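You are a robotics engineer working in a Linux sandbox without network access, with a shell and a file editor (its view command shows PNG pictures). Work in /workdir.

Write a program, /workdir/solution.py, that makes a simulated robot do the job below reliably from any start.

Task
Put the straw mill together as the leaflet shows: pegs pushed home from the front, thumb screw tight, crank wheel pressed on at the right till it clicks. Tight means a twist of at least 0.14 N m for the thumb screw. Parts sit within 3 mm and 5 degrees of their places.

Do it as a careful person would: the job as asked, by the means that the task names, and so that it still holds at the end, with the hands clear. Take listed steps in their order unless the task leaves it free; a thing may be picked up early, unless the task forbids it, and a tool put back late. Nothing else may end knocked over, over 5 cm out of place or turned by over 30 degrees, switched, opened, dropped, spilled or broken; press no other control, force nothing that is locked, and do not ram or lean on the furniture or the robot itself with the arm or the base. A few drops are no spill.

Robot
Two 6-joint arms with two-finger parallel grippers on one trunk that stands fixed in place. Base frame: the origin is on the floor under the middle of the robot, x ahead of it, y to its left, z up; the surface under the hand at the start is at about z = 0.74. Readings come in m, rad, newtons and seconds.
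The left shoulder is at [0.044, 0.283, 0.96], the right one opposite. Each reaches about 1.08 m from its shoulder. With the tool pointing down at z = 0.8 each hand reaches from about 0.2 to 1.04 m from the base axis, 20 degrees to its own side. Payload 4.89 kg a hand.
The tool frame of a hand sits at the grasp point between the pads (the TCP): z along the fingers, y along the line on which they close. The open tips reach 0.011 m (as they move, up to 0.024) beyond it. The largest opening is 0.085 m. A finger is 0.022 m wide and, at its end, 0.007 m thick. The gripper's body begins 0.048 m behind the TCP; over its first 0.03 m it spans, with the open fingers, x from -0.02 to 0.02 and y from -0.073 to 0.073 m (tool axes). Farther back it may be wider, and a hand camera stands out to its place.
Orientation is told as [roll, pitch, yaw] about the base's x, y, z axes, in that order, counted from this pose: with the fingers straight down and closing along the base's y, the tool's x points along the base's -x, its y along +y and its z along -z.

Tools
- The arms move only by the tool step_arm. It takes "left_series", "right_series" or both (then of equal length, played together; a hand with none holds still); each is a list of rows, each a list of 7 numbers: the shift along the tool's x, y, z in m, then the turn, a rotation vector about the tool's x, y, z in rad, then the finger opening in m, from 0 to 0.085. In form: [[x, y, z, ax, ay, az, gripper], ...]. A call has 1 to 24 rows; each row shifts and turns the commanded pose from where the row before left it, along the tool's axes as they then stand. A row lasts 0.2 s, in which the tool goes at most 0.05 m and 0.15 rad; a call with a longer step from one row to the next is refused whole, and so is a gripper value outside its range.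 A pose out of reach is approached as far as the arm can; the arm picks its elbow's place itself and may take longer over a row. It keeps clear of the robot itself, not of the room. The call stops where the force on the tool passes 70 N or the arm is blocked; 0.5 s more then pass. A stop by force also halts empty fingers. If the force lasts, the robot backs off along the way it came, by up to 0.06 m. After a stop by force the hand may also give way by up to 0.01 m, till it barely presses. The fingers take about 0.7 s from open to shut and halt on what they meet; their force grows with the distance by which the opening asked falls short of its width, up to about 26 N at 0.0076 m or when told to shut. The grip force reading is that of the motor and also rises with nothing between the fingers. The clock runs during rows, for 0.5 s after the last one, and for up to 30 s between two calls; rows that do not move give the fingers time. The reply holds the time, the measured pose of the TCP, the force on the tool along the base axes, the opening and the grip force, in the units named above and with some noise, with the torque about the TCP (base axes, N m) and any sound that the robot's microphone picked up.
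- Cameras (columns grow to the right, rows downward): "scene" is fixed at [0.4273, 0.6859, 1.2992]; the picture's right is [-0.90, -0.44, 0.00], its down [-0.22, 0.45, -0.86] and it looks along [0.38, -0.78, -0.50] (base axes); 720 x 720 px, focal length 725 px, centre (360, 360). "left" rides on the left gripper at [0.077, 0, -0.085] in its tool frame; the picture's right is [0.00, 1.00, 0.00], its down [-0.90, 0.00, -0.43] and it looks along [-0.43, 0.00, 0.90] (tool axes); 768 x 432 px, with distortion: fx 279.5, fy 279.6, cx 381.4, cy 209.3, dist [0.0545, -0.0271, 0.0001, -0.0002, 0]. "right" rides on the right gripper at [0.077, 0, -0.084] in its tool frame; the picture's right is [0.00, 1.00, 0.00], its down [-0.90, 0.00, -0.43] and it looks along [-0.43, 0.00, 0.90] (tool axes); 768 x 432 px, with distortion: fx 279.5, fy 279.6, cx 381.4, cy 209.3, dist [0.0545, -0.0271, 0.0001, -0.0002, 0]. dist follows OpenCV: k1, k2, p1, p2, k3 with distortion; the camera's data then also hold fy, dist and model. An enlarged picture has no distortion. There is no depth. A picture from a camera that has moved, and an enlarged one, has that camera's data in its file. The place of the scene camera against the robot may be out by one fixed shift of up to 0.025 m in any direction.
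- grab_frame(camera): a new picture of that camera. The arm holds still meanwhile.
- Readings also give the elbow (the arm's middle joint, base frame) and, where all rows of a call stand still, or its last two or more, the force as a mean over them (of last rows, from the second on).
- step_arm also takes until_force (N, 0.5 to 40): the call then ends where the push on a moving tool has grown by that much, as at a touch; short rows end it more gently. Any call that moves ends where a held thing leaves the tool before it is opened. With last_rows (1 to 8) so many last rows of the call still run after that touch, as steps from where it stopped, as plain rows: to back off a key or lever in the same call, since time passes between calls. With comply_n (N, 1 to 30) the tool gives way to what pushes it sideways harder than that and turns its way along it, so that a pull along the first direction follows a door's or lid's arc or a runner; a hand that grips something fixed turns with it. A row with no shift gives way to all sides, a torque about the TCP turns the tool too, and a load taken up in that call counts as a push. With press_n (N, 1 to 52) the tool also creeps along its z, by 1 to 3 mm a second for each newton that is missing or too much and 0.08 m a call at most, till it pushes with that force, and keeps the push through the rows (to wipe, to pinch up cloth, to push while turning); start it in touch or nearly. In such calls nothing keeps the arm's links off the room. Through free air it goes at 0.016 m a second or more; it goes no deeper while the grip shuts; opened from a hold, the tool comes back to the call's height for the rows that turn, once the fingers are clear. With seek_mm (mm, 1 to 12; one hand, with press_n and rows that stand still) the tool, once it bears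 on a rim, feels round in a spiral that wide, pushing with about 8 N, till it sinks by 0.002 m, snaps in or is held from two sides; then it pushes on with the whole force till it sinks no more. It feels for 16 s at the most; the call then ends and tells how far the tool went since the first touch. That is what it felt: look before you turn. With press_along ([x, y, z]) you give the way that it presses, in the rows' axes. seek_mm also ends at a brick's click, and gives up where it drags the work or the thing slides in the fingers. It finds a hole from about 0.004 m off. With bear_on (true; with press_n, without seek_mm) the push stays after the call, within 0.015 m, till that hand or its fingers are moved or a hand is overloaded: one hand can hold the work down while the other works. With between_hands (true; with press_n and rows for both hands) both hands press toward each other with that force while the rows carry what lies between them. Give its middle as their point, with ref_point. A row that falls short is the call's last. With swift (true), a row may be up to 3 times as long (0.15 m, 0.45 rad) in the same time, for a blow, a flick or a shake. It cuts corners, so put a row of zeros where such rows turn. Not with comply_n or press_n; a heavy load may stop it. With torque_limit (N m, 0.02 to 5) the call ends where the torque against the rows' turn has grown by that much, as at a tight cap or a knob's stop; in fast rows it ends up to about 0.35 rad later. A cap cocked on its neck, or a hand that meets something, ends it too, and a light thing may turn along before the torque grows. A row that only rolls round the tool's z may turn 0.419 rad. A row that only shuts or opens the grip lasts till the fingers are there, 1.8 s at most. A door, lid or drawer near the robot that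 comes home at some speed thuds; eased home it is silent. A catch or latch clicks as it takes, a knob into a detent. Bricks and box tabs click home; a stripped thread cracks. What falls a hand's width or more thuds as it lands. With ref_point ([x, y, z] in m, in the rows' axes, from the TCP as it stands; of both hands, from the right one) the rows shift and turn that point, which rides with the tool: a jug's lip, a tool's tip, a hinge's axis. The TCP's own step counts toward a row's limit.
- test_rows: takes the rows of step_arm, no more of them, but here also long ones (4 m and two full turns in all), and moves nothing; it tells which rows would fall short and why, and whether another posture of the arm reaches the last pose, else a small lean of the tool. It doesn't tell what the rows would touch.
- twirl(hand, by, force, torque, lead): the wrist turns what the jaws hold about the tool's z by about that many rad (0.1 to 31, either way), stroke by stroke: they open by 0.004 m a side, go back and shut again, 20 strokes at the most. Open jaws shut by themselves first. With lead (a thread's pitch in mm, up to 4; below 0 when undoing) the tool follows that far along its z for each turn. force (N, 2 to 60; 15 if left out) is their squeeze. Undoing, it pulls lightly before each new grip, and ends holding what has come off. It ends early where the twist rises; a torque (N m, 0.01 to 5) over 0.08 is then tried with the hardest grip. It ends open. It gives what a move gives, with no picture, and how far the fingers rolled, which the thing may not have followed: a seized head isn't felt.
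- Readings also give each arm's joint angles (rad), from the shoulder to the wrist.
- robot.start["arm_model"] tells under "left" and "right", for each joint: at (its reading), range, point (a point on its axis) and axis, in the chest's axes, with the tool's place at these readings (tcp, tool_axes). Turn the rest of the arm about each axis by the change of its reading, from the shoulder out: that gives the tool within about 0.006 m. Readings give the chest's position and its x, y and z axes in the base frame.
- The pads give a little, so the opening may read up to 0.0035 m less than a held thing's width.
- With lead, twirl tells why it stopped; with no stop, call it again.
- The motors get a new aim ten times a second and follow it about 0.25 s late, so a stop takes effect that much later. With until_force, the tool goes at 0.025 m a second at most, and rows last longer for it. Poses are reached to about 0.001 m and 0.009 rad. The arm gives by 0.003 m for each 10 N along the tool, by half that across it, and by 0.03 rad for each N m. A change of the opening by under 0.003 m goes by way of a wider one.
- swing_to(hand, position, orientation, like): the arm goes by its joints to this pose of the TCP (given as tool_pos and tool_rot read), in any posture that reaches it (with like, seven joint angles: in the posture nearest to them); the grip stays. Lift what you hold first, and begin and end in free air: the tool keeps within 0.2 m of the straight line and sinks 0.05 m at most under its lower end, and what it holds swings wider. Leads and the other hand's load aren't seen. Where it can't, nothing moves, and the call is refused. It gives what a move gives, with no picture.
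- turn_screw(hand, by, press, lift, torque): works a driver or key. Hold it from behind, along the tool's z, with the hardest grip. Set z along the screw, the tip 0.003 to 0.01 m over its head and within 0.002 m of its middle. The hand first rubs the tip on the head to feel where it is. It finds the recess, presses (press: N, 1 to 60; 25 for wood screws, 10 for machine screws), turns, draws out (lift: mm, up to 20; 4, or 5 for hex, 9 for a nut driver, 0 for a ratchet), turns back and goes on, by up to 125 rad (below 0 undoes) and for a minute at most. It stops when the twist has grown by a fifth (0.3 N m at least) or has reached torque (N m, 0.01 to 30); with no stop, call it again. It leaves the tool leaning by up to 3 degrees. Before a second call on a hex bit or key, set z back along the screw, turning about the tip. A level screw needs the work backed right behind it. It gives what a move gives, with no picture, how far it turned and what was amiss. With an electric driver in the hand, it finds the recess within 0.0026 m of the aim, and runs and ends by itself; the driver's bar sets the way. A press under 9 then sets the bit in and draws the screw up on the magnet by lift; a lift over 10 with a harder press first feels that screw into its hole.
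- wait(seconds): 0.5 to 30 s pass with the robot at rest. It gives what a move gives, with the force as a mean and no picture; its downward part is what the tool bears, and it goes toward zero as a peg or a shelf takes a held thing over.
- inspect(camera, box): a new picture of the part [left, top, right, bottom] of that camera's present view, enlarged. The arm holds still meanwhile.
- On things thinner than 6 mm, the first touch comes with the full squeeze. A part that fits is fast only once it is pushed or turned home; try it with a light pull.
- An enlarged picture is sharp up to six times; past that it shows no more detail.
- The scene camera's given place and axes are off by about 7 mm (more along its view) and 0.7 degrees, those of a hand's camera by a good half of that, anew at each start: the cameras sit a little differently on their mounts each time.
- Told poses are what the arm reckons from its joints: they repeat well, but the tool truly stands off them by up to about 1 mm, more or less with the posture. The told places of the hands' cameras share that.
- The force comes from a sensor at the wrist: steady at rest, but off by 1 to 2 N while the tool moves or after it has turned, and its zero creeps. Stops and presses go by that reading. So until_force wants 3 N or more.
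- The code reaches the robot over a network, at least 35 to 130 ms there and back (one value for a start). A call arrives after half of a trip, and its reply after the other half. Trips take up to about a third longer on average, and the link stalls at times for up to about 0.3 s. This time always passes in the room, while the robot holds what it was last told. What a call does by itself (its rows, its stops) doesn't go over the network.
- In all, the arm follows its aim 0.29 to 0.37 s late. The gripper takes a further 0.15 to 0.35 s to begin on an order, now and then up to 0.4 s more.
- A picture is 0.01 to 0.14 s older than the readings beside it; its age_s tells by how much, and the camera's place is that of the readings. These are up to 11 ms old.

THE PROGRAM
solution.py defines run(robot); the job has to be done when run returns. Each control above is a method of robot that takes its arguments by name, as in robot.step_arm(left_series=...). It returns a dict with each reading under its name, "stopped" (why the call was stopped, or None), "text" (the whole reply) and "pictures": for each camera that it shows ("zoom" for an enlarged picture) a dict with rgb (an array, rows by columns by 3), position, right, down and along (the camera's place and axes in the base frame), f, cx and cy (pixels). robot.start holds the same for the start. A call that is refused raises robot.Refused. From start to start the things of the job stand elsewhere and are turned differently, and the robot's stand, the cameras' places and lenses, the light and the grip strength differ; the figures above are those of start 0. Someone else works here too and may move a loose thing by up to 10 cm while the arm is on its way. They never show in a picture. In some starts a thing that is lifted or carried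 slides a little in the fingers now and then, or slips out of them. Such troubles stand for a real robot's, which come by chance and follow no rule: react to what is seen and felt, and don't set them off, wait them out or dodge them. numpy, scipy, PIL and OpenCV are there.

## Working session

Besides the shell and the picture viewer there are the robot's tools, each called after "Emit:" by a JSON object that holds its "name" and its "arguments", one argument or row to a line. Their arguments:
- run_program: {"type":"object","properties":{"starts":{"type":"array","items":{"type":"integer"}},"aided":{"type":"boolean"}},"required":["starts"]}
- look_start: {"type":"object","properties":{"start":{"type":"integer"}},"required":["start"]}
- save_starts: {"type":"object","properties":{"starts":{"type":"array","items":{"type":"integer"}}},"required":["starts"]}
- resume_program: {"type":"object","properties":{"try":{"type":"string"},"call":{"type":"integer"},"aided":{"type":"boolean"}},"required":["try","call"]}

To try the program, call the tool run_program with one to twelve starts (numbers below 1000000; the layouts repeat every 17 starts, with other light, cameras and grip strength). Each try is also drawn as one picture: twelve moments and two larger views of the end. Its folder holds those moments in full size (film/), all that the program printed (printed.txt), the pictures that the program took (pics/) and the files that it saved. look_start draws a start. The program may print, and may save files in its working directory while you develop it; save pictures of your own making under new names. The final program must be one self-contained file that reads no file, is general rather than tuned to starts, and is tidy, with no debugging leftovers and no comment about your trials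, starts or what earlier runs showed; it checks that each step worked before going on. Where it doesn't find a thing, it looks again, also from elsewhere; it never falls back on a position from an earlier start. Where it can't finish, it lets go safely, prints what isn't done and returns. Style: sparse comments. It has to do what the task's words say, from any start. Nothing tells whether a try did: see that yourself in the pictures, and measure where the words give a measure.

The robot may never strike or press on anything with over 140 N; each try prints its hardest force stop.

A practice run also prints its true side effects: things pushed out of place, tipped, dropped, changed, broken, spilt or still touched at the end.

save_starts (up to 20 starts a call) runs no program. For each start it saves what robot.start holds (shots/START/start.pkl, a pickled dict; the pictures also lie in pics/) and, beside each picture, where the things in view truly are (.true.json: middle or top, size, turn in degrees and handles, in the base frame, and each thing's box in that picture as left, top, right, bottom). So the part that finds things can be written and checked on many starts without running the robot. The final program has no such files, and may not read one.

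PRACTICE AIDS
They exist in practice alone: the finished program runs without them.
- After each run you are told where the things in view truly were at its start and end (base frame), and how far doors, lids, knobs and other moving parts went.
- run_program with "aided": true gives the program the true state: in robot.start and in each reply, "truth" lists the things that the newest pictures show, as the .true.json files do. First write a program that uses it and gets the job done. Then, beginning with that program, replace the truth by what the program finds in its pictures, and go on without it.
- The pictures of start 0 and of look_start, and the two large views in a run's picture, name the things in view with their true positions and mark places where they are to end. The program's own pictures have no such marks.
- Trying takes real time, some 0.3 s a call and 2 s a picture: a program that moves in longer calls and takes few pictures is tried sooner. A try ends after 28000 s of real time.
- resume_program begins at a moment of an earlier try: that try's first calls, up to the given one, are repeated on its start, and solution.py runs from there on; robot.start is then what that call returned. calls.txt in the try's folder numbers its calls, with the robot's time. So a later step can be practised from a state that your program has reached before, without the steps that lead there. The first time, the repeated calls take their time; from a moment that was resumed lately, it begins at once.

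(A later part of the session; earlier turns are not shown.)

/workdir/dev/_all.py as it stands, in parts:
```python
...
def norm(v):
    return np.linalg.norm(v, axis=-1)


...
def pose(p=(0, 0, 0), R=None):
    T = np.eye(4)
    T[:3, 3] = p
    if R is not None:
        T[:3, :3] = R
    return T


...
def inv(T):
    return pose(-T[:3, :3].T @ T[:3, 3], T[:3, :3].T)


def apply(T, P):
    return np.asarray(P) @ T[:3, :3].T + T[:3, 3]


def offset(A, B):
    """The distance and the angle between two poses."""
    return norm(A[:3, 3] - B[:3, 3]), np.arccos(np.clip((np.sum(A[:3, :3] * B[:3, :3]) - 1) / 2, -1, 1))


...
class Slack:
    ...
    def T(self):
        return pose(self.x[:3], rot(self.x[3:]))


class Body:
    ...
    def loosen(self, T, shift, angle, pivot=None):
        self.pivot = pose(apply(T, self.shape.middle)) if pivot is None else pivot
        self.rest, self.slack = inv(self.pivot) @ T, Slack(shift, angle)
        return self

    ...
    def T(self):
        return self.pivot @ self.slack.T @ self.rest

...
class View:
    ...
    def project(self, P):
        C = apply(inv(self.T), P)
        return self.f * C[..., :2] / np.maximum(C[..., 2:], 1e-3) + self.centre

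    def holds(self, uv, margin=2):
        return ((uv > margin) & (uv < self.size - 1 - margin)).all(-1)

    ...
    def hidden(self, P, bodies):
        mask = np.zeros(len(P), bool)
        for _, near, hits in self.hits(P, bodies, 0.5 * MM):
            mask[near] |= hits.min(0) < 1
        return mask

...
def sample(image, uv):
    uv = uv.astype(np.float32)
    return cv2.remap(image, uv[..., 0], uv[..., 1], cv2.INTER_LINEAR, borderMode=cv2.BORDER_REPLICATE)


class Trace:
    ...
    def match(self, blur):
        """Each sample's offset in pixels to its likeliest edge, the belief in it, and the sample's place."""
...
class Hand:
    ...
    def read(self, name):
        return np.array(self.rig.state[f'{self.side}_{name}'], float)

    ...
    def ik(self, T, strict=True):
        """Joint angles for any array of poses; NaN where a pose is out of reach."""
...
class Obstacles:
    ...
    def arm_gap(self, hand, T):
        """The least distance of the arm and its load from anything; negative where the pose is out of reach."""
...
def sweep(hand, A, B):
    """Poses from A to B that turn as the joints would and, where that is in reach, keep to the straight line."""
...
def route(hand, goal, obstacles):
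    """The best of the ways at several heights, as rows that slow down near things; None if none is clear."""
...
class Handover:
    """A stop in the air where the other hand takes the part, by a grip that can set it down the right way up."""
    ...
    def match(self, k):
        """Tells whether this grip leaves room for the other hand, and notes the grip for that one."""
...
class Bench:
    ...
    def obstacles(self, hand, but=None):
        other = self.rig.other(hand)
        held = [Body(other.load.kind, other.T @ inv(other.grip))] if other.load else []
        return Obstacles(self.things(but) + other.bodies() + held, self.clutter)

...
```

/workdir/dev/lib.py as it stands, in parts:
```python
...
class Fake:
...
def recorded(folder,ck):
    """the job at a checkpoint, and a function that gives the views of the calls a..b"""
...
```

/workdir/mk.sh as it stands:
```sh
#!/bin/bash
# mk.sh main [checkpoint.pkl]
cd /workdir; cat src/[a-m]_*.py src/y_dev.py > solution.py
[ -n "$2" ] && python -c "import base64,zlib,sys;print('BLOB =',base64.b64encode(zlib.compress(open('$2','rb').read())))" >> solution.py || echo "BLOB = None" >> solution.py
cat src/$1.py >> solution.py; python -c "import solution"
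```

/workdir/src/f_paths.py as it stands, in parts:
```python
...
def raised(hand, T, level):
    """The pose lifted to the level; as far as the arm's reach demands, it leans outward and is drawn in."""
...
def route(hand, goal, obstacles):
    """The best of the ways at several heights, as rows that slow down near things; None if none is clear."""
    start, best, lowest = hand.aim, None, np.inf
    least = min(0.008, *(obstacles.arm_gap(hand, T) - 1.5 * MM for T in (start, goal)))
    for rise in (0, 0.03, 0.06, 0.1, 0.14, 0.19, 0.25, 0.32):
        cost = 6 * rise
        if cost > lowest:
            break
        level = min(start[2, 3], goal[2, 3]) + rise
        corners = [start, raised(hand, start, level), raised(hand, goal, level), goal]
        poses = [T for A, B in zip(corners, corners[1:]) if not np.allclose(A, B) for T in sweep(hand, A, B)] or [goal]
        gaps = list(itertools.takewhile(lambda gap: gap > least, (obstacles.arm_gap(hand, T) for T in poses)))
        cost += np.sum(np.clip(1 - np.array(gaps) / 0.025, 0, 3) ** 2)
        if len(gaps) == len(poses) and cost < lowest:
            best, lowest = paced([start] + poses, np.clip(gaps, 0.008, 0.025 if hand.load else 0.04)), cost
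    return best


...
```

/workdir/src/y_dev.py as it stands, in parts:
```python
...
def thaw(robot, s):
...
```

Emit:
{"name": "run_program", "arguments": {
  "starts": [132,133,134,135,136,137,138,139]
}}

```text
start 132: the program ran to its end; ended at 1016 s after 451 calls; force stops 0; side effects: none; picture: runs/029_start132/film.png
truly, at the start (base frame, m): long pale roller middle [0.908, 0.109, 0.765], turned 90.0 degrees; short dark roller middle [0.989, 0.111, 0.765], turned 81.0 degrees; brass saddle middle [0.784, 0.144, 0.753], turned 42.0 degrees; beech bridge middle [0.91, -0.451, 0.749], turned -179.0 degrees; locking peg middle [0.72, -0.212, 0.749], turned -129.0 degrees; straw guide middle [0.684, 0.26, 0.75], turned -61.0 degrees; locking peg middle [0.926, -0.197, 0.749], turned -77.0 degrees; straw guide middle [0.803, 0.294, 0.75], turned -70.0 degrees; thumb screw middle [0.796, -0.348, 0.762], turned 1.0 degrees; crank wheel middle [0.696, -0.316, 0.76], turned -25.0 degrees; screw block middle [0.807, -0.375, 0.752], turned -72.0 degrees
truly, at the end (base frame, m): long pale roller middle [0.84, -0.088, 0.792], turned -180.0 degrees; short dark roller middle [0.839, -0.079, 0.832], turned 0.0 degrees; brass saddle middle [0.84, -0.08, 0.85], turned 90.0 degrees; beech bridge middle [0.84, -0.081, 0.878], turned 90.0 degrees; locking peg middle [0.83, -0.025, 0.878], turned -90.0 degrees; straw guide middle [0.896, -0.081, 0.804], turned -89.0 degrees; locking peg middle [0.83, -0.136, 0.878], turned -90.0 degrees; straw guide middle [0.784, -0.081, 0.804], turned -90.0 degrees; thumb screw middle [0.84, -0.081, 0.886], turned -87.0 degrees; crank wheel middle [0.84, -0.168, 0.792], turned 1.0 degrees
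front guide: the fingers did not close on the guide as they should

start 133: the program ran to its end; ended at 1139 s after 513 calls; force stops 0; side effects: none; picture: runs/029_start133/film.png
truly, at the start (base frame, m): long pale roller middle [0.78, 0.25, 0.765], turned 73.0 degrees; short dark roller middle [0.858, 0.229, 0.765], turned 64.0 degrees; brass saddle middle [0.683, 0.086, 0.753], turned 1.0 degrees; beech bridge middle [0.681, -0.426, 0.749], turned -162.0 degrees; locking peg middle [0.828, -0.18, 0.749], turned -120.0 degrees; straw guide middle [0.658, 0.203, 0.75], turned 162.0 degrees; locking peg middle [0.825, -0.25, 0.749], turned -108.0 degrees; straw guide middle [0.683, 0.386, 0.75], turned -22.0 degrees; thumb screw middle [0.72, -0.213, 0.766], turned -155.0 degrees; crank wheel middle [0.833, -0.35, 0.76], turned -113.0 degrees; screw block middle [0.72, -0.213, 0.752], turned -65.0 degrees
truly, at the end (base frame, m): long pale roller middle [0.84, -0.038, 0.792], turned 0.0 degrees; short dark roller middle [0.841, -0.029, 0.832], turned 0.0 degrees; brass saddle middle [0.84, -0.03, 0.85], turned -90.0 degrees; beech bridge middle [0.84, -0.03, 0.878], turned 90.0 degrees; locking peg middle [0.83, -0.085, 0.878], turned -90.0 degrees; straw guide middle [0.896, -0.03, 0.804], turned 90.0 degrees; locking peg middle [0.83, 0.025, 0.878], turned -90.0 degrees; straw guide middle [0.784, -0.03, 0.804], turned 90.0 degrees; thumb screw middle [0.84, -0.03, 0.886], turned 113.0 degrees; crank wheel middle [0.84, -0.118, 0.792], turned -180.0 degrees
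saddle: the saddle is not seen in the fingers
saddle: the saddle slipped out of the fingers
saddle: no clear way for the left arm

start 134: the program ran to its end; ended at 925 s after 402 calls; force stops 0; side effects: none; picture: runs/029_start134/film.png
truly, at the start (base frame, m): long pale roller middle [0.919, 0.134, 0.765], turned 94.0 degrees; short dark roller middle [0.999, 0.141, 0.765], turned 84.0 degrees; brass saddle middle [0.736, -0.016, 0.753], turned -103.0 degrees; beech bridge middle [1.003, -0.408, 0.749], turned -28.0 degrees; locking peg middle [0.905, -0.221, 0.749], turned -76.0 degrees; straw guide middle [0.913, 0.268, 0.75], turned 170.0 degrees; locking peg middle [0.707, -0.207, 0.749], turned -62.0 degrees; straw guide middle [0.702, 0.13, 0.75], turned 87.0 degrees; thumb screw middle [0.791, -0.39, 0.762], turned 23.0 degrees; crank wheel middle [0.671, -0.351, 0.76], turned -86.0 degrees
truly, at the end (base frame, m): long pale roller middle [0.84, -0.088, 0.792], turned 0.0 degrees; short dark roller middle [0.841, -0.079, 0.832], turned 180.0 degrees; brass saddle middle [0.84, -0.08, 0.85], turned 90.0 degrees; beech bridge middle [0.84, -0.08, 0.878], turned 90.0 degrees; locking peg middle [0.83, -0.025, 0.878], turned -90.0 degrees; straw guide middle [0.784, -0.08, 0.804], turned -90.0 degrees; locking peg middle [0.83, -0.135, 0.878], turned -90.0 degrees; straw guide middle [0.896, -0.08, 0.804], turned -90.0 degrees; thumb screw middle [0.84, -0.08, 0.886], turned -59.0 degrees; crank wheel middle [0.84, -0.168, 0.792], turned 179.0 degrees

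start 135: the program ran to its end; ended at 1372 s after 596 calls; force stops 0; side effects: none; picture: runs/029_start135/film.png
truly, at the start (base frame, m): long pale roller middle [0.836, 0.153, 0.765], turned 123.0 degrees; short dark roller middle [0.902, 0.199, 0.765], turned 114.0 degrees; brass saddle middle [0.72, 0.287, 0.753], turned 83.0 degrees; beech bridge middle [0.96, -0.264, 0.749], turned 98.0 degrees; locking peg middle [0.714, -0.094, 0.749], turned 65.0 degrees; straw guide middle [1.004, 0.335, 0.75], turned 108.0 degrees; locking peg middle [0.763, -0.176, 0.749], turned -97.0 degrees; straw guide middle [0.87, 0.328, 0.75], turned 82.0 degrees; thumb screw middle [0.863, -0.356, 0.766], turned -172.0 degrees; crank wheel middle [0.779, -0.358, 0.76], turned 101.0 degrees; roller rest middle [0.867, 0.18, 0.745], turned -62.0 degrees
truly, at the end (base frame, m): long pale roller middle [0.89, -0.038, 0.792], turned 0.0 degrees; short dark roller middle [0.89, -0.029, 0.832], turned 0.0 degrees; brass saddle middle [0.89, -0.029, 0.85], turned 90.0 degrees; beech bridge middle [0.89, -0.03, 0.878], turned 90.0 degrees; locking peg middle [0.88, -0.085, 0.878], turned 155.0 degrees; straw guide middle [0.834, -0.03, 0.804], turned 90.0 degrees; locking peg middle [0.88, 0.025, 0.878], turned -90.0 degrees; straw guide middle [0.946, -0.03, 0.804], turned -90.0 degrees; thumb screw middle [0.89, -0.03, 0.886], turned 99.0 degrees; crank wheel middle [0.89, -0.118, 0.792], turned 180.0 degrees
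right peg: the peg slipped out of the fingers
back guide: the guide slipped out of the fingers
crank wheel: the wheel slipped out of the fingers

start 136: the program ran to its end; ended at 869 s after 383 calls; force stops 0; side effects: none; picture: runs/029_start136/film.png
truly, at the start (base frame, m): long pale roller middle [0.915, 0.178, 0.765], turned 81.0 degrees; short dark roller middle [0.995, 0.167, 0.765], turned 71.0 degrees; brass saddle middle [0.795, 0.348, 0.753], turned 6.0 degrees; beech bridge middle [0.97, -0.178, 0.749], turned -105.0 degrees; locking peg middle [0.748, -0.169, 0.749], turned -120.0 degrees; straw guide middle [0.673, 0.018, 0.75], turned 63.0 degrees; locking peg middle [0.748, -0.262, 0.749], turned -79.0 degrees; straw guide middle [0.708, 0.216, 0.75], turned 54.0 degrees; thumb screw middle [0.854, -0.309, 0.762], turned 88.0 degrees; crank wheel middle [0.745, -0.356, 0.76], turned 71.0 degrees; screw block middle [0.82, -0.35, 0.752], turned -90.0 degrees
truly, at the end (base frame, m): long pale roller middle [0.84, -0.038, 0.792], turned 0.0 degrees; short dark roller middle [0.841, -0.029, 0.831], turned 0.0 degrees; brass saddle middle [0.84, -0.03, 0.85], turned -90.0 degrees; beech bridge middle [0.84, -0.03, 0.878], turned -90.0 degrees; locking peg middle [0.83, 0.025, 0.878], turned -90.0 degrees; straw guide middle [0.896, -0.03, 0.804], turned -90.0 degrees; locking peg middle [0.83, -0.085, 0.878], turned -90.0 degrees; straw guide middle [0.784, -0.03, 0.804], turned 90.0 degrees; thumb screw middle [0.84, -0.03, 0.886], turned -141.0 degrees; crank wheel middle [0.84, -0.118, 0.792], turned 1.0 degrees

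start 137: the program ran to its end; ended at 896 s after 368 calls; force stops 0; side effects: none; picture: runs/029_start137/film.png
truly, at the start (base frame, m): long pale roller middle [0.803, 0.136, 0.765], turned 100.0 degrees; short dark roller middle [0.882, 0.152, 0.765], turned 91.0 degrees; brass saddle middle [0.97, 0.299, 0.753], turned -54.0 degrees; beech bridge middle [0.976, -0.217, 0.749], turned 49.0 degrees; locking peg middle [0.738, -0.248, 0.749], turned -104.0 degrees; straw guide middle [0.801, 0.291, 0.75], turned -139.0 degrees; locking peg middle [0.788, -0.321, 0.749], turned -111.0 degrees; straw guide middle [0.989, -0.018, 0.75], turned 81.0 degrees; thumb screw middle [0.811, -0.4, 0.762], turned -63.0 degrees; crank wheel middle [0.705, -0.423, 0.76], turned -34.0 degrees
truly, at the end (base frame, m): long pale roller middle [0.84, -0.088, 0.792], turned -180.0 degrees; short dark roller middle [0.839, -0.079, 0.832], turned 0.0 degrees; brass saddle middle [0.84, -0.079, 0.85], turned -90.0 degrees; beech bridge middle [0.84, -0.08, 0.878], turned 90.0 degrees; locking peg middle [0.83, -0.135, 0.878], turned -90.0 degrees; straw guide middle [0.896, -0.08, 0.804], turned 90.0 degrees; locking peg middle [0.83, -0.025, 0.878], turned -91.0 degrees; straw guide middle [0.784, -0.08, 0.804], turned 90.0 degrees; thumb screw middle [0.84, -0.08, 0.886], turned -155.0 degrees; crank wheel middle [0.84, -0.168, 0.792], turned 0.0 degrees

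start 138: the program ran to its end; ended at 1036 s after 444 calls; force stops 0; side effects: none; picture: runs/029_start138/film.png
truly, at the start (base frame, m): long pale roller middle [0.824, 0.19, 0.765], turned 78.0 degrees; short dark roller middle [0.904, 0.175, 0.765], turned 68.0 degrees; brass saddle middle [0.69, 0.048, 0.753], turned 2.0 degrees; beech bridge middle [0.681, -0.484, 0.749], turned 179.0 degrees; locking peg middle [0.879, -0.239, 0.749], turned 84.0 degrees; straw guide middle [0.713, 0.222, 0.75], turned -73.0 degrees; locking peg middle [0.697, -0.301, 0.749], turned -63.0 degrees; straw guide middle [0.854, 0.34, 0.75], turned -15.0 degrees; thumb screw middle [0.804, -0.36, 0.766], turned -150.0 degrees; crank wheel middle [0.718, -0.41, 0.76], turned -75.0 degrees; screw block middle [0.804, -0.36, 0.752], turned -60.0 degrees; beaded caul middle [0.71, -0.655, 0.747], turned -90.0 degrees; roller rest middle [0.865, 0.187, 0.745], turned -108.0 degrees; beaded caul middle [0.802, -0.655, 0.747], turned -90.0 degrees
truly, at the end (base frame, m): long pale roller middle [0.84, -0.088, 0.792], turned 0.0 degrees; short dark roller middle [0.841, -0.08, 0.832], turned 0.0 degrees; brass saddle middle [0.84, -0.08, 0.85], turned -90.0 degrees; beech bridge middle [0.84, -0.08, 0.878], turned 90.0 degrees; locking peg middle [0.83, -0.135, 0.878], turned -90.0 degrees; straw guide middle [0.896, -0.08, 0.804], turned -91.0 degrees; locking peg middle [0.83, -0.025, 0.878], turned -90.0 degrees; straw guide middle [0.784, -0.08, 0.804], turned 90.0 degrees; thumb screw middle [0.84, -0.08, 0.886], turned 110.0 degrees; crank wheel middle [0.84, -0.168, 0.792], turned 3.0 degrees
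saddle: the fingers met something on the way to the saddle

start 139: the program ran to its end; ended at 921 s after 416 calls; force stops 0; side effects: none; picture: runs/029_start139/film.png
truly, at the start (base frame, m): long pale roller middle [0.885, 0.122, 0.765], turned 110.0 degrees; short dark roller middle [0.96, 0.151, 0.765], turned 100.0 degrees; brass saddle middle [0.765, -0.047, 0.753], turned 60.0 degrees; beech bridge middle [1.086, -0.463, 0.749], turned 138.0 degrees; locking peg middle [0.78, -0.281, 0.749], turned 100.0 degrees; straw guide middle [0.723, 0.09, 0.75], turned 179.0 degrees; locking peg middle [0.966, -0.372, 0.749], turned -87.0 degrees; straw guide middle [0.954, 0.288, 0.75], turned 41.0 degrees; thumb screw middle [0.92, -0.301, 0.762], turned 100.0 degrees; crank wheel middle [0.797, -0.421, 0.76], turned -93.0 degrees
truly, at the end (base frame, m): long pale roller middle [0.89, -0.138, 0.792], turned 180.0 degrees; short dark roller middle [0.889, -0.129, 0.832], turned 180.0 degrees; brass saddle middle [0.89, -0.13, 0.85], turned -90.0 degrees; beech bridge middle [0.89, -0.131, 0.878], turned -90.0 degrees; locking peg middle [0.88, -0.185, 0.878], turned -90.0 degrees; straw guide middle [0.946, -0.131, 0.804], turned 90.0 degrees; locking peg middle [0.88, -0.075, 0.878], turned -90.0 degrees; straw guide middle [0.834, -0.131, 0.804], turned 90.0 degrees; thumb screw middle [0.89, -0.131, 0.886], turned -180.0 degrees; crank wheel middle [0.89, -0.218, 0.792], turned 180.0 degrees
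```

```bash
cd /workdir && awk '/plan saddle/{p=1} /plan bridge/{p=0} p' runs/029_start133/log.txt | grep -v -E "top |refit (guide|peg|wheel|bridge|screw)" | cut -c1-170; grep -A3 -E "SETBACK" runs/029_start135/log.txt | grep -E "SETB"; grep -E "found|examine peg" runs/029_start135/log.txt | tail -12
```

```text
[93] plan saddle right 2.44 seat 0.00 [12.   0.  41.8] 11.60 0.00
[97]   refit saddle (0.99 199) level [ 1.3 -0.1 -0.5  0.2  1.9 -0.4]
[100]   closed 12.00 37.60 [ 0.2 -0.3  0.1] [-0.2 -0.2  0.1]
[102]   slid? 0.28 0.37
[102]   sight saddle (0.28 130) [0.  0.7 0. ] [-0.1 -0.2 -3. ]
[102] SETBACK the saddle is not seen in the fingers
[103] SETBACK the saddle slipped out of the fingers
[120]   refit saddle (0.12 788) FREE [ -1.8  -2.6   0.3   8.3 -78.3  -8.7]
[139] found saddle 1.19 [686.7   6.6 751.2] True 179.59
[139] search 0 []
[139] plan saddle right 7.24 HANDOVER  [-16.2   0.   -3.4] 11.60 0.00
[143]   refit saddle (0.97 271) level [ 0.2 -0.5 -0.  -1.4  5.9 -1.1]
[146]   closed 12.00 38.60 [-0.5 -0.3  0. ] [-0.4  0.3 -0. ]
[148]   sight saddle (0.98 201) [-0.2  1.6  0.2] [ 0.   0.2 -1.9]
[150]   sight saddle (0.99 208) [ 0.8 -0.6  0.8] [ 1.8 -2.5 -1.3]
[151] SETBACK no clear way for the left arm
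[154]   down -1.16 [ 0.3  0.3 -0.1] None
[157]   refit saddle (0.97 271) level [ 0.7  0.8 -0.2  8.5  0.4 -2. ]
[174]   refit saddle (0.91 1324) level [-1.3  0.4 -1.4  1.  -8.3  1.4]
[174] search 0 []
[174] plan saddle right 7.24 HANDOVER  [-16.2   0.   -3.4] 11.60 0.00
[178]   refit saddle (0.99 229) level [-0.3 -1.  -0.4 -1.6 -0.8 -0.2]
[181]   closed 12.00 38.30 [ 0.  -0.2  0.2] [-0.1 -0.8  0.1]
[183]   sight saddle (0.98 173) [ 0.1 -0.4  0. ] [ 0.2 -1.2 -4.6]
[185]   sight saddle (0.94 158) [-0.3  0.6  0.8] [-1.1  2.6 -1. ]
[188]   examine saddle 0.99 184 [-150.2 -107.1  135.1] [-0.4  0.1  0.2]
[191]   closed 12.00 37.30 [ 0.5 -1.2 -0.6] [ 0.2  0.1 -0.6]
[195]   sight saddle (1.00 70) [-0.4  0.3  0.2] [-1.2 -1.9 -1.2]
[198]   down 0.52 [-0.7 -0.5 -0.5] stopped in row 10 (left hand): the force on the tool changed by as much as was asked; the commanded pose now lies on the row's line, as
[201]   refit saddle (0.99 182) level [ 0.6  2.   0.1 -1.1  1.4  3.8]
[201] plan saddle right 2.44 seat 0.00 [12.   0.  41.8] 11.60 0.00
[205]   refit saddle (0.96 191) level [-0.1 -3.2 -0.3 -5.  -0.3 -0.8]
[208]   closed 12.00 37.40 [0.1 0.3 0.6] [-0.1 -2.  -0.8]
[210]   sight saddle (0.99 136) [-0.5 -1.4  0.1] [-0.1  1.8  1.3]
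[214]   sight saddle (0.94 135) (0.94 278) [ 1.6  0.3 -0.4] [-5.9 -6.9  0.3] mill (0.95 658) (0.97 413) [ 0.9 -0.8  0.7]
[217]   sight saddle (0.95 133) (0.94 279) [-0.2  0.2  0.4] [-6.8 -0.6  0.9] mill (0.93 662) (0.97 441) [ 1.1 -0.9  0.7]
[218]   aim [-0.2 -0.3 -2.1]
[219]   entered 3.78 [-0.3 -0.4 -2.4]
[220]   in [  0.2  -0.9 -31.3] [0.  0.5 0.5] True 
[223]   sight saddle (0.96 136) (0.98 242) [-0.1 -0.5 -0.2] [-2.8  1.4 -0.8] mill (0.93 656) (0.98 467) [ 0.8 -0.8  0.7]
[223]   entered 18.75 [ 0.2  0.4 -1.9]
[224]   in [ 0.3 -0.2 -0.5] [-0.8 -0.1 -2.3] True 
[228]   examine saddle 0.97 398 [ 0.   0.1 97.4] [0.9 0.1 0.1]
[165] SETBACK the peg slipped out of the fingers
[362] SETBACK the guide slipped out of the fingers
[471] SETBACK the wheel slipped out of the fingers
[201] found peg 1.17 [785.6 -18.2 752.4] True 4.81
[223]   examine peg 0.95 183 [ 55. -28. 137.] [0.9 0.1 0.3]
[398] found guide 1.28 [734.8 251.5 749.4] True 0.99
[507] found wheel 1.25 [ 778.2 -333.4  759.2] False 1.44
[548]   examine peg 0.86 900 [-54.7 -28.8 137.5] [ 0.8 14.6  0.8]
[548]   examine peg 0.88 936 [ 54.5 -29.4 137.4] [  0.7 -15.   -1. ]
[554]   examine peg 0.96 240 [-54.9 -28.7 137.3] [-0.4 -0.4 -0.1]
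[563]   examine peg 0.98 216 [-54.7 -28.  137.5] [ 1.1 -1.1 -0.1]
[568]   examine peg 0.94 194 [ 54.4 -29.4 137.3] [-0.8  0.2  0.5]
[577]   examine peg 0.96 195 [ 55.1 -28.  137.3] [ 1.  -0.5  0.1]
[595]   examine peg 0.94 909 [-54.6 -28.2 137.6] [ 0.8  0.1 -0.5]
[595]   examine peg 0.94 859 [ 55.3 -28.1 137.5] [ 0.5 -0.6  0.1]
```

```bash
cd /workdir/dev && export OMP_NUM_THREADS=1; cat > p8.py <<'E'
from lib import *
job0=thaw(Fake(None),pickle.load(open('../runs/029_start133/ck151.pkl','rb'))); b=job0.bench
giver,taker=job0.rig.hands; part=giver.load; part.loosen(giver.T@inv(giver.grip),0,0)
H=Handover('saddle'); g=H.grips; k=np.argmin([np.dot(offset(T,giver.grip),(1,.1)) for T in g.T]); H.match(k)
G=g.T[H.takers[g.T[k].tobytes()]]
obs=b.obstacles(taker); print(part.T[:3,3],giver.T[:3,2],(part.T@G)[:3,2],taker.T[:3,3])
for back in (.06,.1,.14,.18):
    goal=part.T@G@pose(-back*Z); print(back,obs.arm_gap(taker,goal),taker.ik(goal),route(taker,goal,obs) is not None)
goal=part.T@G@pose(-.06*Z)
print([round(obs.arm_gap(taker,T),3) for T in sweep(taker,taker.aim,goal)])
E
python p8.py
```

```text
[0.73 0.13 0.87] [ 0.85  0.32 -0.41] [-0.5  -0.76 -0.41] [0.5  0.42 1.08]
0.06 0.01556819245711688 [-0.09  1.19  0.53  0.77  0.78 -0.19] False
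0.1 0.03423589865714413 [-0.13  1.31  0.24  0.58  0.8  -0.22] True
0.14 -1.0 [nan nan nan nan nan nan] True
0.18 -1.0 [nan nan nan nan nan nan] True
[0.04, 0.04, 0.04, 0.04, 0.04, 0.04, 0.04, 0.04, 0.04, 0.04, 0.04, 0.04, 0.04, 0.04, 0.04, np.float64(0.028), np.float64(0.018), np.float64(0.009), np.float64(0.004), np.float64(0.002), np.float64(0.009), np.float64(0.016)]
```

```bash
cd /workdir && python - <<'E'
p='src/f_paths.py'; s=open(p).read()
s=s.replace("""    for rise in (0, 0.03, 0.06, 0.1, 0.14, 0.19, 0.25, 0.32):
        cost = 6 * rise
        if cost > lowest:
            break
        level = min(start[2, 3], goal[2, 3]) + rise
        corners = [start, raised(hand, start, level), raised(hand, goal, level), goal]
""","""    for back, rise in itertools.product((0, 0.03, 0.07), (0, 0.03, 0.06, 0.1, 0.14, 0.19, 0.25, 0.32)):
        cost = 6 * rise + 200 * back
        if cost > lowest:
            break
        level, approach = min(start[2, 3], goal[2, 3]) + rise, goal @ pose(-back * Z)
        corners = [start, raised(hand, start, level), raised(hand, approach, level), approach, goal]
""")
open(p,'w').write(s)
E
cd dev; OMP_NUM_THREADS=1 python p8.py; cd ..; ./mk.sh probe5
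```

```text
[0.73 0.13 0.87] [ 0.85  0.32 -0.41] [-0.5  -0.76 -0.41] [0.5  0.42 1.08]
0.06 0.01556819245711688 [-0.09  1.19  0.53  0.77  0.78 -0.19] True
0.1 0.03423589865714413 [-0.13  1.31  0.24  0.58  0.8  -0.22] True
0.14 -1.0 [nan nan nan nan nan nan] True
0.18 -1.0 [nan nan nan nan nan nan] True
[0.04, 0.04, 0.04, 0.04, 0.04, 0.04, 0.04, 0.04, 0.04, 0.04, 0.04, 0.04, 0.04, 0.04, 0.04, np.float64(0.028), np.float64(0.018), np.float64(0.009), np.float64(0.004), np.float64(0.002), np.float64(0.009), np.float64(0.016)]
```

Emit:
{"name": "run_program", "arguments": {
  "starts": [140,141,142,143,144,145,146,147]
}}

```text
start 140: the program ran to its end; ended at 919 s after 414 calls; force stops 0; side effects: none; picture: runs/030_start140/film.png
truly, at the start (base frame, m): long pale roller middle [0.935, 0.153, 0.765], turned 62.0 degrees; short dark roller middle [1.006, 0.117, 0.765], turned 52.0 degrees; brass saddle middle [0.798, 0.093, 0.753], turned -36.0 degrees; beech bridge middle [0.721, -0.126, 0.749], turned 123.0 degrees; locking peg middle [0.772, -0.238, 0.749], turned -75.0 degrees; straw guide middle [0.773, 0.236, 0.75], turned 25.0 degrees; locking peg middle [0.945, -0.223, 0.749], turned -88.0 degrees; straw guide middle [0.878, 0.329, 0.75], turned -2.0 degrees; thumb screw middle [0.883, -0.425, 0.766], turned -165.0 degrees; crank wheel middle [0.791, -0.463, 0.76], turned -41.0 degrees; screw block middle [0.883, -0.425, 0.752], turned -75.0 degrees
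truly, at the end (base frame, m): long pale roller middle [0.89, -0.088, 0.792], turned 180.0 degrees; short dark roller middle [0.889, -0.079, 0.831], turned 0.0 degrees; brass saddle middle [0.89, -0.08, 0.85], turned 90.0 degrees; beech bridge middle [0.89, -0.08, 0.878], turned -90.0 degrees; locking peg middle [0.88, -0.025, 0.878], turned -90.0 degrees; straw guide middle [0.946, -0.08, 0.804], turned 89.0 degrees; locking peg middle [0.88, -0.135, 0.878], turned -90.0 degrees; straw guide middle [0.834, -0.08, 0.804], turned -90.0 degrees; thumb screw middle [0.89, -0.08, 0.886], turned 107.0 degrees; crank wheel middle [0.89, -0.168, 0.792], turned 0.0 degrees

start 141: the program ran to its end; ended at 861 s after 373 calls; force stops 0; side effects: none; picture: runs/030_start141/film.png
truly, at the start (base frame, m): long pale roller middle [0.824, 0.121, 0.765], turned 89.0 degrees; short dark roller middle [0.904, 0.12, 0.765], turned 79.0 degrees; brass saddle middle [0.704, 0.134, 0.753], turned 27.0 degrees; beech bridge middle [0.93, -0.424, 0.749], turned 115.0 degrees; locking peg middle [0.835, -0.288, 0.749], turned 52.0 degrees; straw guide middle [1.01, 0.108, 0.75], turned -71.0 degrees; locking peg middle [0.698, -0.339, 0.749], turned -96.0 degrees; straw guide middle [0.682, 0.232, 0.75], turned 129.0 degrees; thumb screw middle [0.817, -0.416, 0.762], turned 45.0 degrees; crank wheel middle [0.712, -0.408, 0.76], turned -118.0 degrees; screw block middle [0.82, -0.448, 0.752], turned -111.0 degrees
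truly, at the end (base frame, m): long pale roller middle [0.84, -0.138, 0.792], turned -180.0 degrees; short dark roller middle [0.841, -0.129, 0.832], turned 0.0 degrees; brass saddle middle [0.84, -0.129, 0.85], turned -90.0 degrees; beech bridge middle [0.84, -0.13, 0.878], turned -90.0 degrees; locking peg middle [0.83, -0.076, 0.878], turned -90.0 degrees; straw guide middle [0.784, -0.13, 0.804], turned -90.0 degrees; locking peg middle [0.83, -0.185, 0.878], turned -90.0 degrees; straw guide middle [0.896, -0.13, 0.804], turned 90.0 degrees; thumb screw middle [0.84, -0.13, 0.886], turned -54.0 degrees; crank wheel middle [0.84, -0.218, 0.792], turned 1.0 degrees

start 142: the program ran to its end; ended at 1062 s after 470 calls; force stops 0; side effects: none; picture: runs/030_start142/film.png
truly, at the start (base frame, m): long pale roller middle [0.836, 0.151, 0.765], turned 79.0 degrees; short dark roller middle [0.916, 0.137, 0.765], turned 69.0 degrees; brass saddle middle [0.727, -0.028, 0.753], turned 105.0 degrees; beech bridge middle [1.06, -0.437, 0.749], turned -122.0 degrees; locking peg middle [0.726, -0.215, 0.749], turned 79.0 degrees; straw guide middle [1.05, 0.108, 0.75], turned -74.0 degrees; locking peg middle [0.749, -0.341, 0.749], turned -106.0 degrees; straw guide middle [0.71, 0.176, 0.75], turned 25.0 degrees; thumb screw middle [0.894, -0.409, 0.766], turned -176.0 degrees; crank wheel middle [0.769, -0.435, 0.76], turned -20.0 degrees; beaded caul middle [0.76, -0.705, 0.747], turned -90.0 degrees; screw block middle [0.894, -0.409, 0.752], turned -86.0 degrees; beaded caul middle [0.852, -0.705, 0.747], turned -90.0 degrees
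truly, at the end (base frame, m): long pale roller middle [0.89, -0.138, 0.792], turned 180.0 degrees; short dark roller middle [0.891, -0.129, 0.832], turned 0.0 degrees; brass saddle middle [0.89, -0.13, 0.85], turned -90.0 degrees; beech bridge middle [0.89, -0.13, 0.878], turned -90.0 degrees; locking peg middle [0.88, -0.185, 0.878], turned -90.0 degrees; straw guide middle [0.834, -0.13, 0.804], turned -90.0 degrees; locking peg middle [0.88, -0.075, 0.878], turned -90.0 degrees; straw guide middle [0.946, -0.13, 0.804], turned -90.0 degrees; thumb screw middle [0.89, -0.13, 0.886], turned 97.0 degrees; crank wheel middle [0.89, -0.218, 0.792], turned 177.0 degrees
right peg: the fingers did not close on the peg as they should

start 143: the program ran to its end; ended at 1042 s after 465 calls; force stops 0; side effects: none; picture: runs/030_start143/film.png
truly, at the start (base frame, m): long pale roller middle [0.845, 0.181, 0.765], turned 115.0 degrees; short dark roller middle [0.918, 0.216, 0.765], turned 105.0 degrees; brass saddle middle [0.688, 0.106, 0.753], turned -144.0 degrees; beech bridge middle [0.655, -0.258, 0.749], turned -72.0 degrees; locking peg middle [0.846, -0.238, 0.749], turned -67.0 degrees; straw guide middle [0.814, 0.316, 0.75], turned 106.0 degrees; locking peg middle [0.859, -0.299, 0.749], turned -81.0 degrees; straw guide middle [0.965, 0.057, 0.75], turned 13.0 degrees; thumb screw middle [0.853, -0.375, 0.762], turned 138.0 degrees; crank wheel middle [0.756, -0.367, 0.76], turned -94.0 degrees; screw block middle [0.866, -0.407, 0.752], turned -101.0 degrees; beaded caul middle [0.71, -0.655, 0.747], turned -90.0 degrees; beaded caul middle [0.802, -0.655, 0.747], turned -90.0 degrees
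truly, at the end (base frame, m): long pale roller middle [0.84, -0.088, 0.792], turned 0.0 degrees; short dark roller middle [0.839, -0.079, 0.832], turned 0.0 degrees; brass saddle middle [0.84, -0.079, 0.85], turned 90.0 degrees; beech bridge middle [0.84, -0.08, 0.878], turned 90.0 degrees; locking peg middle [0.83, -0.025, 0.878], turned -90.0 degrees; straw guide middle [0.896, -0.08, 0.804], turned -90.0 degrees; locking peg middle [0.83, -0.135, 0.878], turned -90.0 degrees; straw guide middle [0.784, -0.08, 0.804], turned 90.0 degrees; thumb screw middle [0.84, -0.08, 0.886], turned 37.0 degrees; crank wheel middle [0.84, -0.168, 0.792], turned 1.0 degrees
saddle: the saddle slipped out of the fingers

start 144: the program ran to its end; ended at 1361 s after 611 calls; force stops 0; side effects: none; picture: runs/030_start144/film.png
truly, at the start (base frame, m): long pale roller middle [0.78, 0.192, 0.765], turned 64.0 degrees; short dark roller middle [0.853, 0.158, 0.765], turned 55.0 degrees; brass saddle middle [0.739, 0.008, 0.753], turned 103.0 degrees; beech bridge middle [0.957, -0.228, 0.749], turned 102.0 degrees; locking peg middle [0.715, -0.104, 0.749], turned 72.0 degrees; straw guide middle [0.76, 0.337, 0.75], turned -140.0 degrees; locking peg middle [0.839, -0.172, 0.749], turned -105.0 degrees; straw guide middle [0.954, 0.27, 0.75], turned 98.0 degrees; thumb screw middle [0.9, -0.382, 0.762], turned -136.0 degrees; crank wheel middle [0.808, -0.351, 0.76], turned -66.0 degrees; roller rest middle [0.819, 0.179, 0.745], turned -121.0 degrees
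truly, at the end (base frame, m): long pale roller middle [0.89, -0.038, 0.792], turned 0.0 degrees; short dark roller middle [0.89, -0.029, 0.832], turned 0.0 degrees; brass saddle middle [0.89, -0.03, 0.85], turned -90.0 degrees; beech bridge middle [0.89, -0.031, 0.878], turned -90.0 degrees; locking peg middle [0.88, -0.086, 0.878], turned -90.0 degrees; straw guide middle [0.946, -0.03, 0.804], turned 91.0 degrees; locking peg middle [0.88, 0.024, 0.878], turned -90.0 degrees; straw guide middle [0.834, -0.03, 0.804], turned 90.0 degrees; thumb screw middle [0.89, -0.031, 0.886], turned -179.0 degrees; crank wheel middle [0.89, -0.118, 0.792], turned 1.0 degrees
saddle: the saddle has shifted too far in the fingers
bridge: the bridge slipped out of the fingers
thumb screw: the screw slipped out of the fingers

start 145: the program ran to its end; ended at 971 s after 431 calls; force stops 0; side effects: none; picture: runs/030_start145/film.png
truly, at the start (base frame, m): long pale roller middle [0.526, 0.131, 0.765], turned -171.0 degrees; short dark roller middle [0.511, 0.21, 0.765], turned 180.0 degrees; brass saddle middle [0.667, 0.291, 0.753], turned -179.0 degrees; beech bridge middle [0.927, 0.274, 0.749], turned -19.0 degrees; locking peg middle [0.857, 0.173, 0.749], turned -16.0 degrees; straw guide middle [0.615, 0.018, 0.75], turned -146.0 degrees; locking peg middle [0.789, 0.017, 0.749], turned 176.0 degrees; straw guide middle [0.492, 0.035, 0.75], turned 107.0 degrees; thumb screw middle [0.966, 0.19, 0.762], turned -88.0 degrees; crank wheel middle [0.924, 0.019, 0.76], turned 36.0 degrees; straw mill leaflet middle [0.858, 0.498, 0.873], turned -6.0 degrees; roller rest middle [0.514, 0.17, 0.745], turned 4.0 degrees
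truly, at the end (base frame, m): long pale roller middle [0.738, 0.189, 0.792], turned 90.0 degrees; short dark roller middle [0.729, 0.19, 0.832], turned -90.0 degrees; brass saddle middle [0.729, 0.19, 0.85], turned -180.0 degrees; beech bridge middle [0.73, 0.19, 0.878], turned 0.0 degrees; locking peg middle [0.786, 0.18, 0.878], turned 0.0 degrees; straw guide middle [0.73, 0.246, 0.804], turned -180.0 degrees; locking peg middle [0.676, 0.18, 0.878], turned 0.0 degrees; straw guide middle [0.73, 0.134, 0.804], turned -180.0 degrees; thumb screw middle [0.73, 0.19, 0.886], turned -79.0 degrees; crank wheel middle [0.818, 0.19, 0.792], turned 90.0 degrees; roller rest middle [0.514, 0.17, 0.745], turned 4.0 degrees; straw mill leaflet middle [0.858, 0.498, 0.873], turned -6.0 degrees
crank wheel: the wheel slipped out of the fingers

start 146: the program ran to its end; ended at 940 s after 412 calls; force stops 0; side effects: none; picture: runs/030_start146/film.png
truly, at the start (base frame, m): long pale roller middle [0.765, 0.111, 0.765], turned 122.0 degrees; short dark roller middle [0.832, 0.155, 0.765], turned 112.0 degrees; brass saddle middle [0.672, -0.04, 0.753], turned -34.0 degrees; beech bridge middle [0.957, -0.281, 0.749], turned -106.0 degrees; locking peg middle [0.666, -0.131, 0.749], turned 62.0 degrees; straw guide middle [0.808, 0.271, 0.75], turned -92.0 degrees; locking peg middle [0.859, -0.241, 0.749], turned -96.0 degrees; straw guide middle [0.65, 0.183, 0.75], turned 63.0 degrees; thumb screw middle [0.884, -0.4, 0.762], turned -46.0 degrees; crank wheel middle [0.679, -0.338, 0.76], turned -121.0 degrees; beaded caul middle [0.71, -0.655, 0.747], turned -90.0 degrees; beaded caul middle [0.802, -0.655, 0.747], turned -90.0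 degrees; screw block middle [0.909, -0.419, 0.752], turned -109.0 degrees; dark pressure bar middle [0.894, -0.655, 0.749], turned -90.0 degrees
truly, at the end (base frame, m): long pale roller middle [0.84, -0.088, 0.792], turned 0.0 degrees; short dark roller middle [0.84, -0.079, 0.832], turned 0.0 degrees; brass saddle middle [0.84, -0.08, 0.85], turned 90.0 degrees; beech bridge middle [0.84, -0.08, 0.878], turned -90.0 degrees; locking peg middle [0.83, -0.025, 0.878], turned -90.0 degrees; straw guide middle [0.784, -0.081, 0.804], turned -90.0 degrees; locking peg middle [0.83, -0.135, 0.878], turned -90.0 degrees; straw guide middle [0.896, -0.08, 0.804], turned -90.0 degrees; thumb screw middle [0.84, -0.08, 0.886], turned -130.0 degrees; crank wheel middle [0.84, -0.168, 0.792], turned 180.0 degrees
crank wheel: the wheel is not where it was

start 147: the program ran to its end; ended at 1106 s after 528 calls; force stops 0; side effects: none; picture: runs/030_start147/film.png
truly, at the start (base frame, m): long pale roller middle [0.814, 0.238, 0.765], turned 97.0 degrees; short dark roller middle [0.893, 0.249, 0.765], turned 87.0 degrees; brass saddle middle [0.913, 0.076, 0.753], turned 167.0 degrees; beech bridge middle [0.934, -0.394, 0.749], turned -154.0 degrees; locking peg middle [0.891, -0.15, 0.749], turned -95.0 degrees; straw guide middle [0.706, 0.066, 0.75], turned -114.0 degrees; locking peg middle [0.746, -0.2, 0.749], turned -93.0 degrees; straw guide middle [0.871, 0.379, 0.75], turned -11.0 degrees; thumb screw middle [0.899, -0.265, 0.766], turned -179.0 degrees; crank wheel middle [0.763, -0.292, 0.76], turned -99.0 degrees
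truly, at the end (base frame, m): long pale roller middle [0.89, -0.038, 0.792], turned 0.0 degrees; short dark roller middle [0.891, -0.029, 0.832], turned 0.0 degrees; brass saddle middle [0.89, -0.03, 0.85], turned -90.0 degrees; beech bridge middle [0.89, -0.031, 0.878], turned -90.0 degrees; locking peg middle [0.88, -0.085, 0.878], turned -90.0 degrees; straw guide middle [0.946, -0.031, 0.804], turned 90.0 degrees; locking peg middle [0.88, 0.025, 0.878], turned -90.0 degrees; straw guide middle [0.834, -0.03, 0.804], turned 90.0 degrees; thumb screw middle [0.89, -0.031, 0.886], turned 124.0 degrees; crank wheel middle [0.89, -0.118, 0.792], turned 1.0 degrees
```

```bash
cd /workdir; ls runs/030_start147 | grep -v -E "^(o[0-9]|ck)"; ls views | head -40; ls runs/002_start9/pics | head -30; for d in runs/029_* runs/030_*; do echo $d $(grep -E "twist" $d/log.txt | tail -2 | awk '{print $3}') $(grep -E "  in " $d/log.txt | tail -1 | awk '{print $NF}') $(grep -c "  in " $d/log.txt) $(grep END $d/log.txt); done
```

```text
calls.txt
film
film.png
log.txt
pics
printed.txt
replies.txt
solution.py
survey.pkl
a.png
b.png
c.png
000_left.json
000_left.png
000_right.json
000_right.png
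000_scene.json
000_scene.png
runs/029_start132 0.27 0.56 snap 13 [451] END [] 128.86
runs/029_start133 0.23 0.47 snap 12 [513] END [] 147.70
runs/029_start134 0.40 0.51 snap 12 [402] END [] 98.58
runs/029_start135 0.34 0.31 thudsnap 12 [596] END [] 207.78
runs/029_start136 0.36 0.36 snap 10 [383] END [] 88.84
runs/029_start137 0.23 0.69 snap 10 [368] END [] 104.86
runs/029_start138 0.26 0.60 snap 12 [444] END [] 132.63
runs/029_start139 0.42 0.44 snap 11 [416] END [] 98.64
runs/030_start140 0.42 0.40 snap 10 [414] END [] 94.87
runs/030_start141 0.56 0.56 snap 11 [373] END [] 82.53
runs/030_start142 0.26 0.46 snap 14 [470] END [] 115.61
runs/030_start143 0.41 0.40 thudsnap 12 [465] END [] 122.29
runs/030_start144 0.27 0.48 snap 14 [611] END [] 175.81
runs/030_start145 0.39 0.38 snap 12 [431] END [] 119.77
runs/030_start146 0.23 0.42 snap 11 [412] END [] 108.90
runs/030_start147 0.31 0.31 snap 12 [528] END [] 96.02
```

```bash
cd /workdir/dev && export OMP_NUM_THREADS=1; cat > lf.py <<'E'
from lib import *
best=[]
for folder in ['030_start145','030_start141','030_start146','030_start147','029_start136']:
    ck=int(sorted(glob.glob(f'../runs/{folder}/ck*.pkl'))[0][-7:-4])
    job,views=recorded(folder,ck); b=job.bench; L=[f for f in b.fixtures if f.kind=='leaflet'][0]
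    G=np.stack(np.meshgrid(np.linspace(-.21,.21,1260),np.linspace(.328,0,984),[0.002]),-1)[:,:,0]; W=apply(L.T,G)
    out=np.zeros((984,1260,3),np.float32); res=np.zeros((984,1260))
    for v in views(1,ck):
        uv=v.project(W); ok=v.holds(uv)
        if not ok.any(): continue
        r=np.minimum(norm(np.gradient(uv,axis=0)),norm(np.gradient(uv,axis=1)))*ok
        hid=v.hidden(W[::12,::12].reshape(-1,3),[b.mill]).reshape(82,105); r*=1-cv2.resize(ndimage.binary_dilation(hid).astype(np.float32),(1260,984),interpolation=cv2.INTER_NEAREST)
        k=r>res; out[k]=sample(v.rgb,uv)[k]; res[k]=r[k]
    best.append((np.percentile(res,20),out)); print(folder,best[-1][0])
cv2.imwrite('../views/a.png',max(best,key=lambda b:b[0])[1][:,:,::-1])
E
python lf.py
```

```text
030_start145 0.3252724357980545
030_start141 0.26046877863162554
030_start146 0.19824558502266718
030_start147 0.31469614547532937
029_start136 0.23305199986723413[ WARN:0@21.821] global loadsave.cpp:1063 imwrite_ Unsupported depth image for selected encoder is fallbacked to CV_8U.
```

View /workdir/views/a.png

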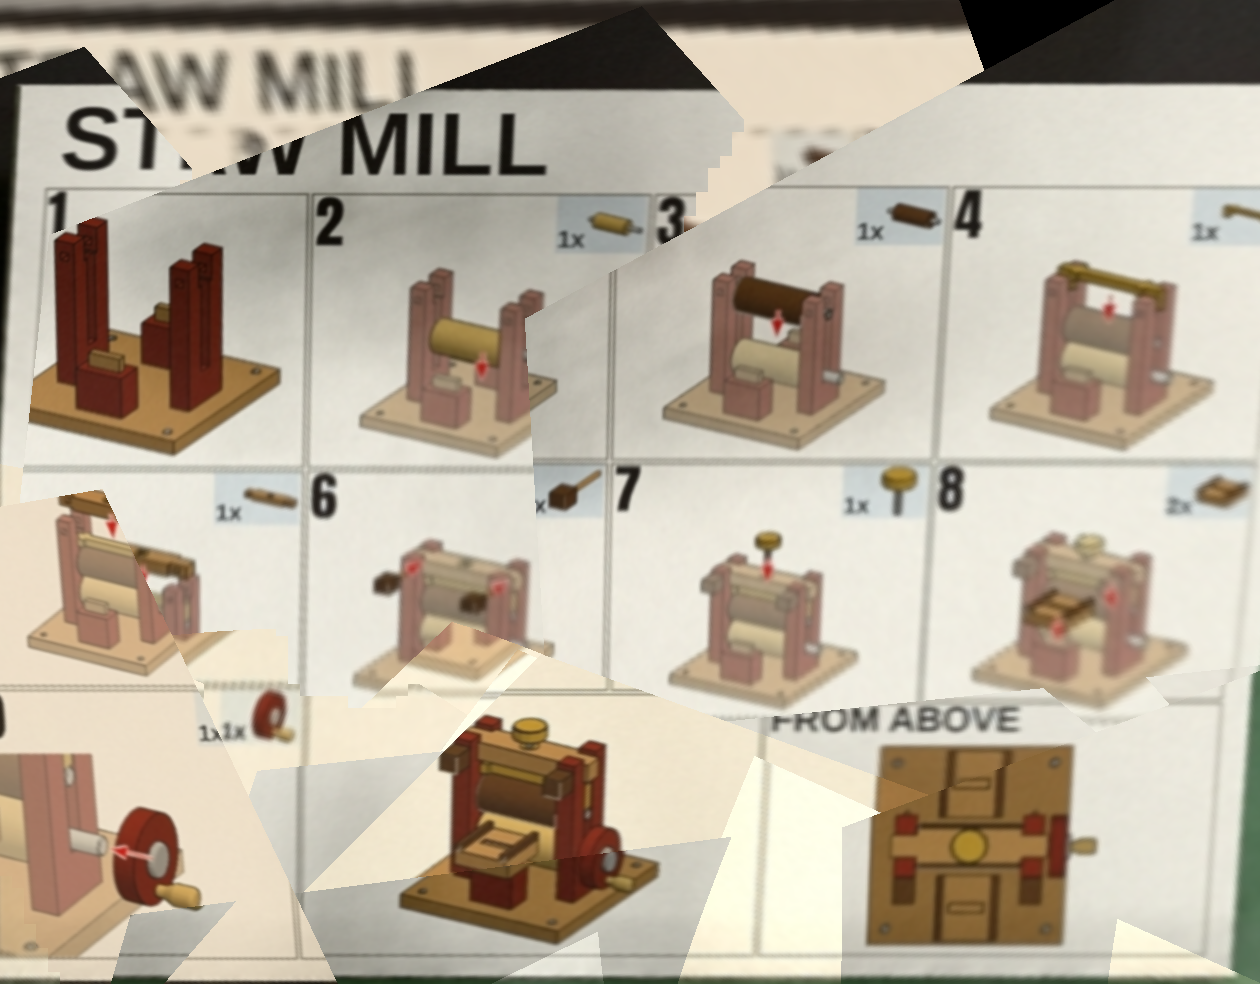

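```bash
cd /workdir/dev && export OMP_NUM_THREADS=1; cat > kn.py <<'E'
from lib import *
for d in sorted(glob.glob('../runs/029_*')+glob.glob('../runs/030_*')):
    S=pickle.load(open(sorted(glob.glob(d+'/ck*.pkl'))[-1],'rb')); M=np.array(S['fixtures'][0][1])
    W=[inv(M)@np.array(T) for k,T in S['mounted'] if k=='wheel'][0]
    print(d[-8:],f'{np.degrees(np.arctan2(W[1,0],-W[2,0])):.0f}',[l.split('wheel')[1].strip() for l in open(d+'/log.txt') if 'examine wheel' in l])
E
python kn.py
```

```text
start132 0 ['0.93 179 [68.6  0.1 52.1] [ 1.4 -0.  -0.8]', '0.99 371 [68.2  0.  51.7] [-1.   0.3  1. ]', '0.99 341 [68.2  0.1 51.6] [-0.1 -0.   0.1]']
start133 -15 ['0.96 394 [68.1  0.2 51.6] [ 0.2 -0.  -0.1]', '0.97 621 [68.1  0.3 51.7] [-0.2  0.1 -0. ]', '0.97 622 [68.1  0.4 51.6] [-0.1 -0.1  0. ]']
start134 0 ['0.91 179 [68.5 -0.1 51.9] [ 0.9 -0.7 -0.9]', '0.99 363 [68.1 -0.1 51.7] [-0.8  0.9  0.9]', '0.99 341 [68.1 -0.1 51.6] [ 0. -0.  0.]']
start135 -0 ['0.95 396 [68.2  0.1 51.6] [0.1 0.1 0. ]', '0.97 718 [68.2  0.1 51.7] [-0.1  0.   0.1]', '0.97 660 [68.2  0.1 51.7] [-0.1 -0.1 -0. ]']
start136 0 ['0.95 334 [68.4  0.2 51.8] [-0.3 -0.4  0.2]', '0.97 594 [68.2  0.5 51.7] [ 0.7  0.6 -0.1]']
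start137 0 ['0.92 170 [68.7  0.4 52. ] [ 0.4 -0.6 -0.3]', '0.99 611 [68.1  0.4 51.8] [-0.   0.7  0.2]']
start138 0 ['0.92 287 [68.4  0.2 51.7] [-0.2 -1.1  0.3]', '0.99 591 [68.2  0.3 51.8] [ 0.8  1.1 -0.2]', '0.99 561 [68.2  0.3 51.8] [-0.2 -0.1  0. ]']
start139 -29 ['0.95 403 [68.1  0.2 51.7] [-0.2 -0.1 -0.1]', '0.97 664 [68.2  0.4 51.7] [ 0.9  0.1 -0.1]', '0.97 639 [68.2  0.4 51.6] [-0.  -0.1  0. ]']
start140 0 ['0.94 345 [68.2  0.4 51.9] [ 0.2 -0.  -0.2]', '0.97 637 [68.1  0.5 51.7] [0.2 0.1 0.1]']
start141 1 ['0.92 354 [68.1 -0.1 51.8] [ 0.3 -0.1  0. ]', '0.96 603 [68.2 -0.1 51.7] [ 0.2  0.1 -0.1]']
start142 -0 ['0.96 253 [68.2 -0.  52. ] [-0.5  0.2 -0.1]', '0.98 382 [68.2  0.2 51.5] [ 0.1 -0.1  0.1]', '0.98 353 [68.2  0.1 51.4] [ 0.2 -0.1  0.1]']
start143 0 ['0.92 194 [68.5  0.2 52. ] [ 1.2 -0.6 -0.8]', '0.99 372 [68.2  0.1 51.7] [-0.8  0.7  0.6]', '0.99 340 [68.2  0.1 51.6] [ 0.  -0.1  0. ]']
start144 0 ['0.96 370 [68.2  0.1 51.6] [ 0.6 -0.  -0. ]', '0.98 660 [68.2  0.1 51.8] [-0.   0.2  0. ]', '0.97 607 [68.1  0.1 51.8] [-0.1 -0.1  0. ]']
start145 14 ['0.98 190 [68.  -0.3 51.5] [-1.4 -0.3  0. ]', '0.94 330 [68.1 -0.3 51.7] [-0.1  0.1 -0. ]', '0.94 330 [68.1 -0.3 51.6] [ 0.  0. -0.]']
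start146 -29 ['0.95 384 [68.1 -0.3 51.7] [ 0.2 -0.  -0.1]', '0.98 655 [68.1 -0.2 51.8] [0.6 0.3 0. ]']
start147 0 ['0.95 239 [68.4  0.1 51.8] [-0.2  0.2  0.1]', '0.98 421 [68.1  0.  51.9] [0.6 0.1 0.1]', '0.98 379 [68.1  0.  51.8] [-0.  -0.1 -0. ]']
```

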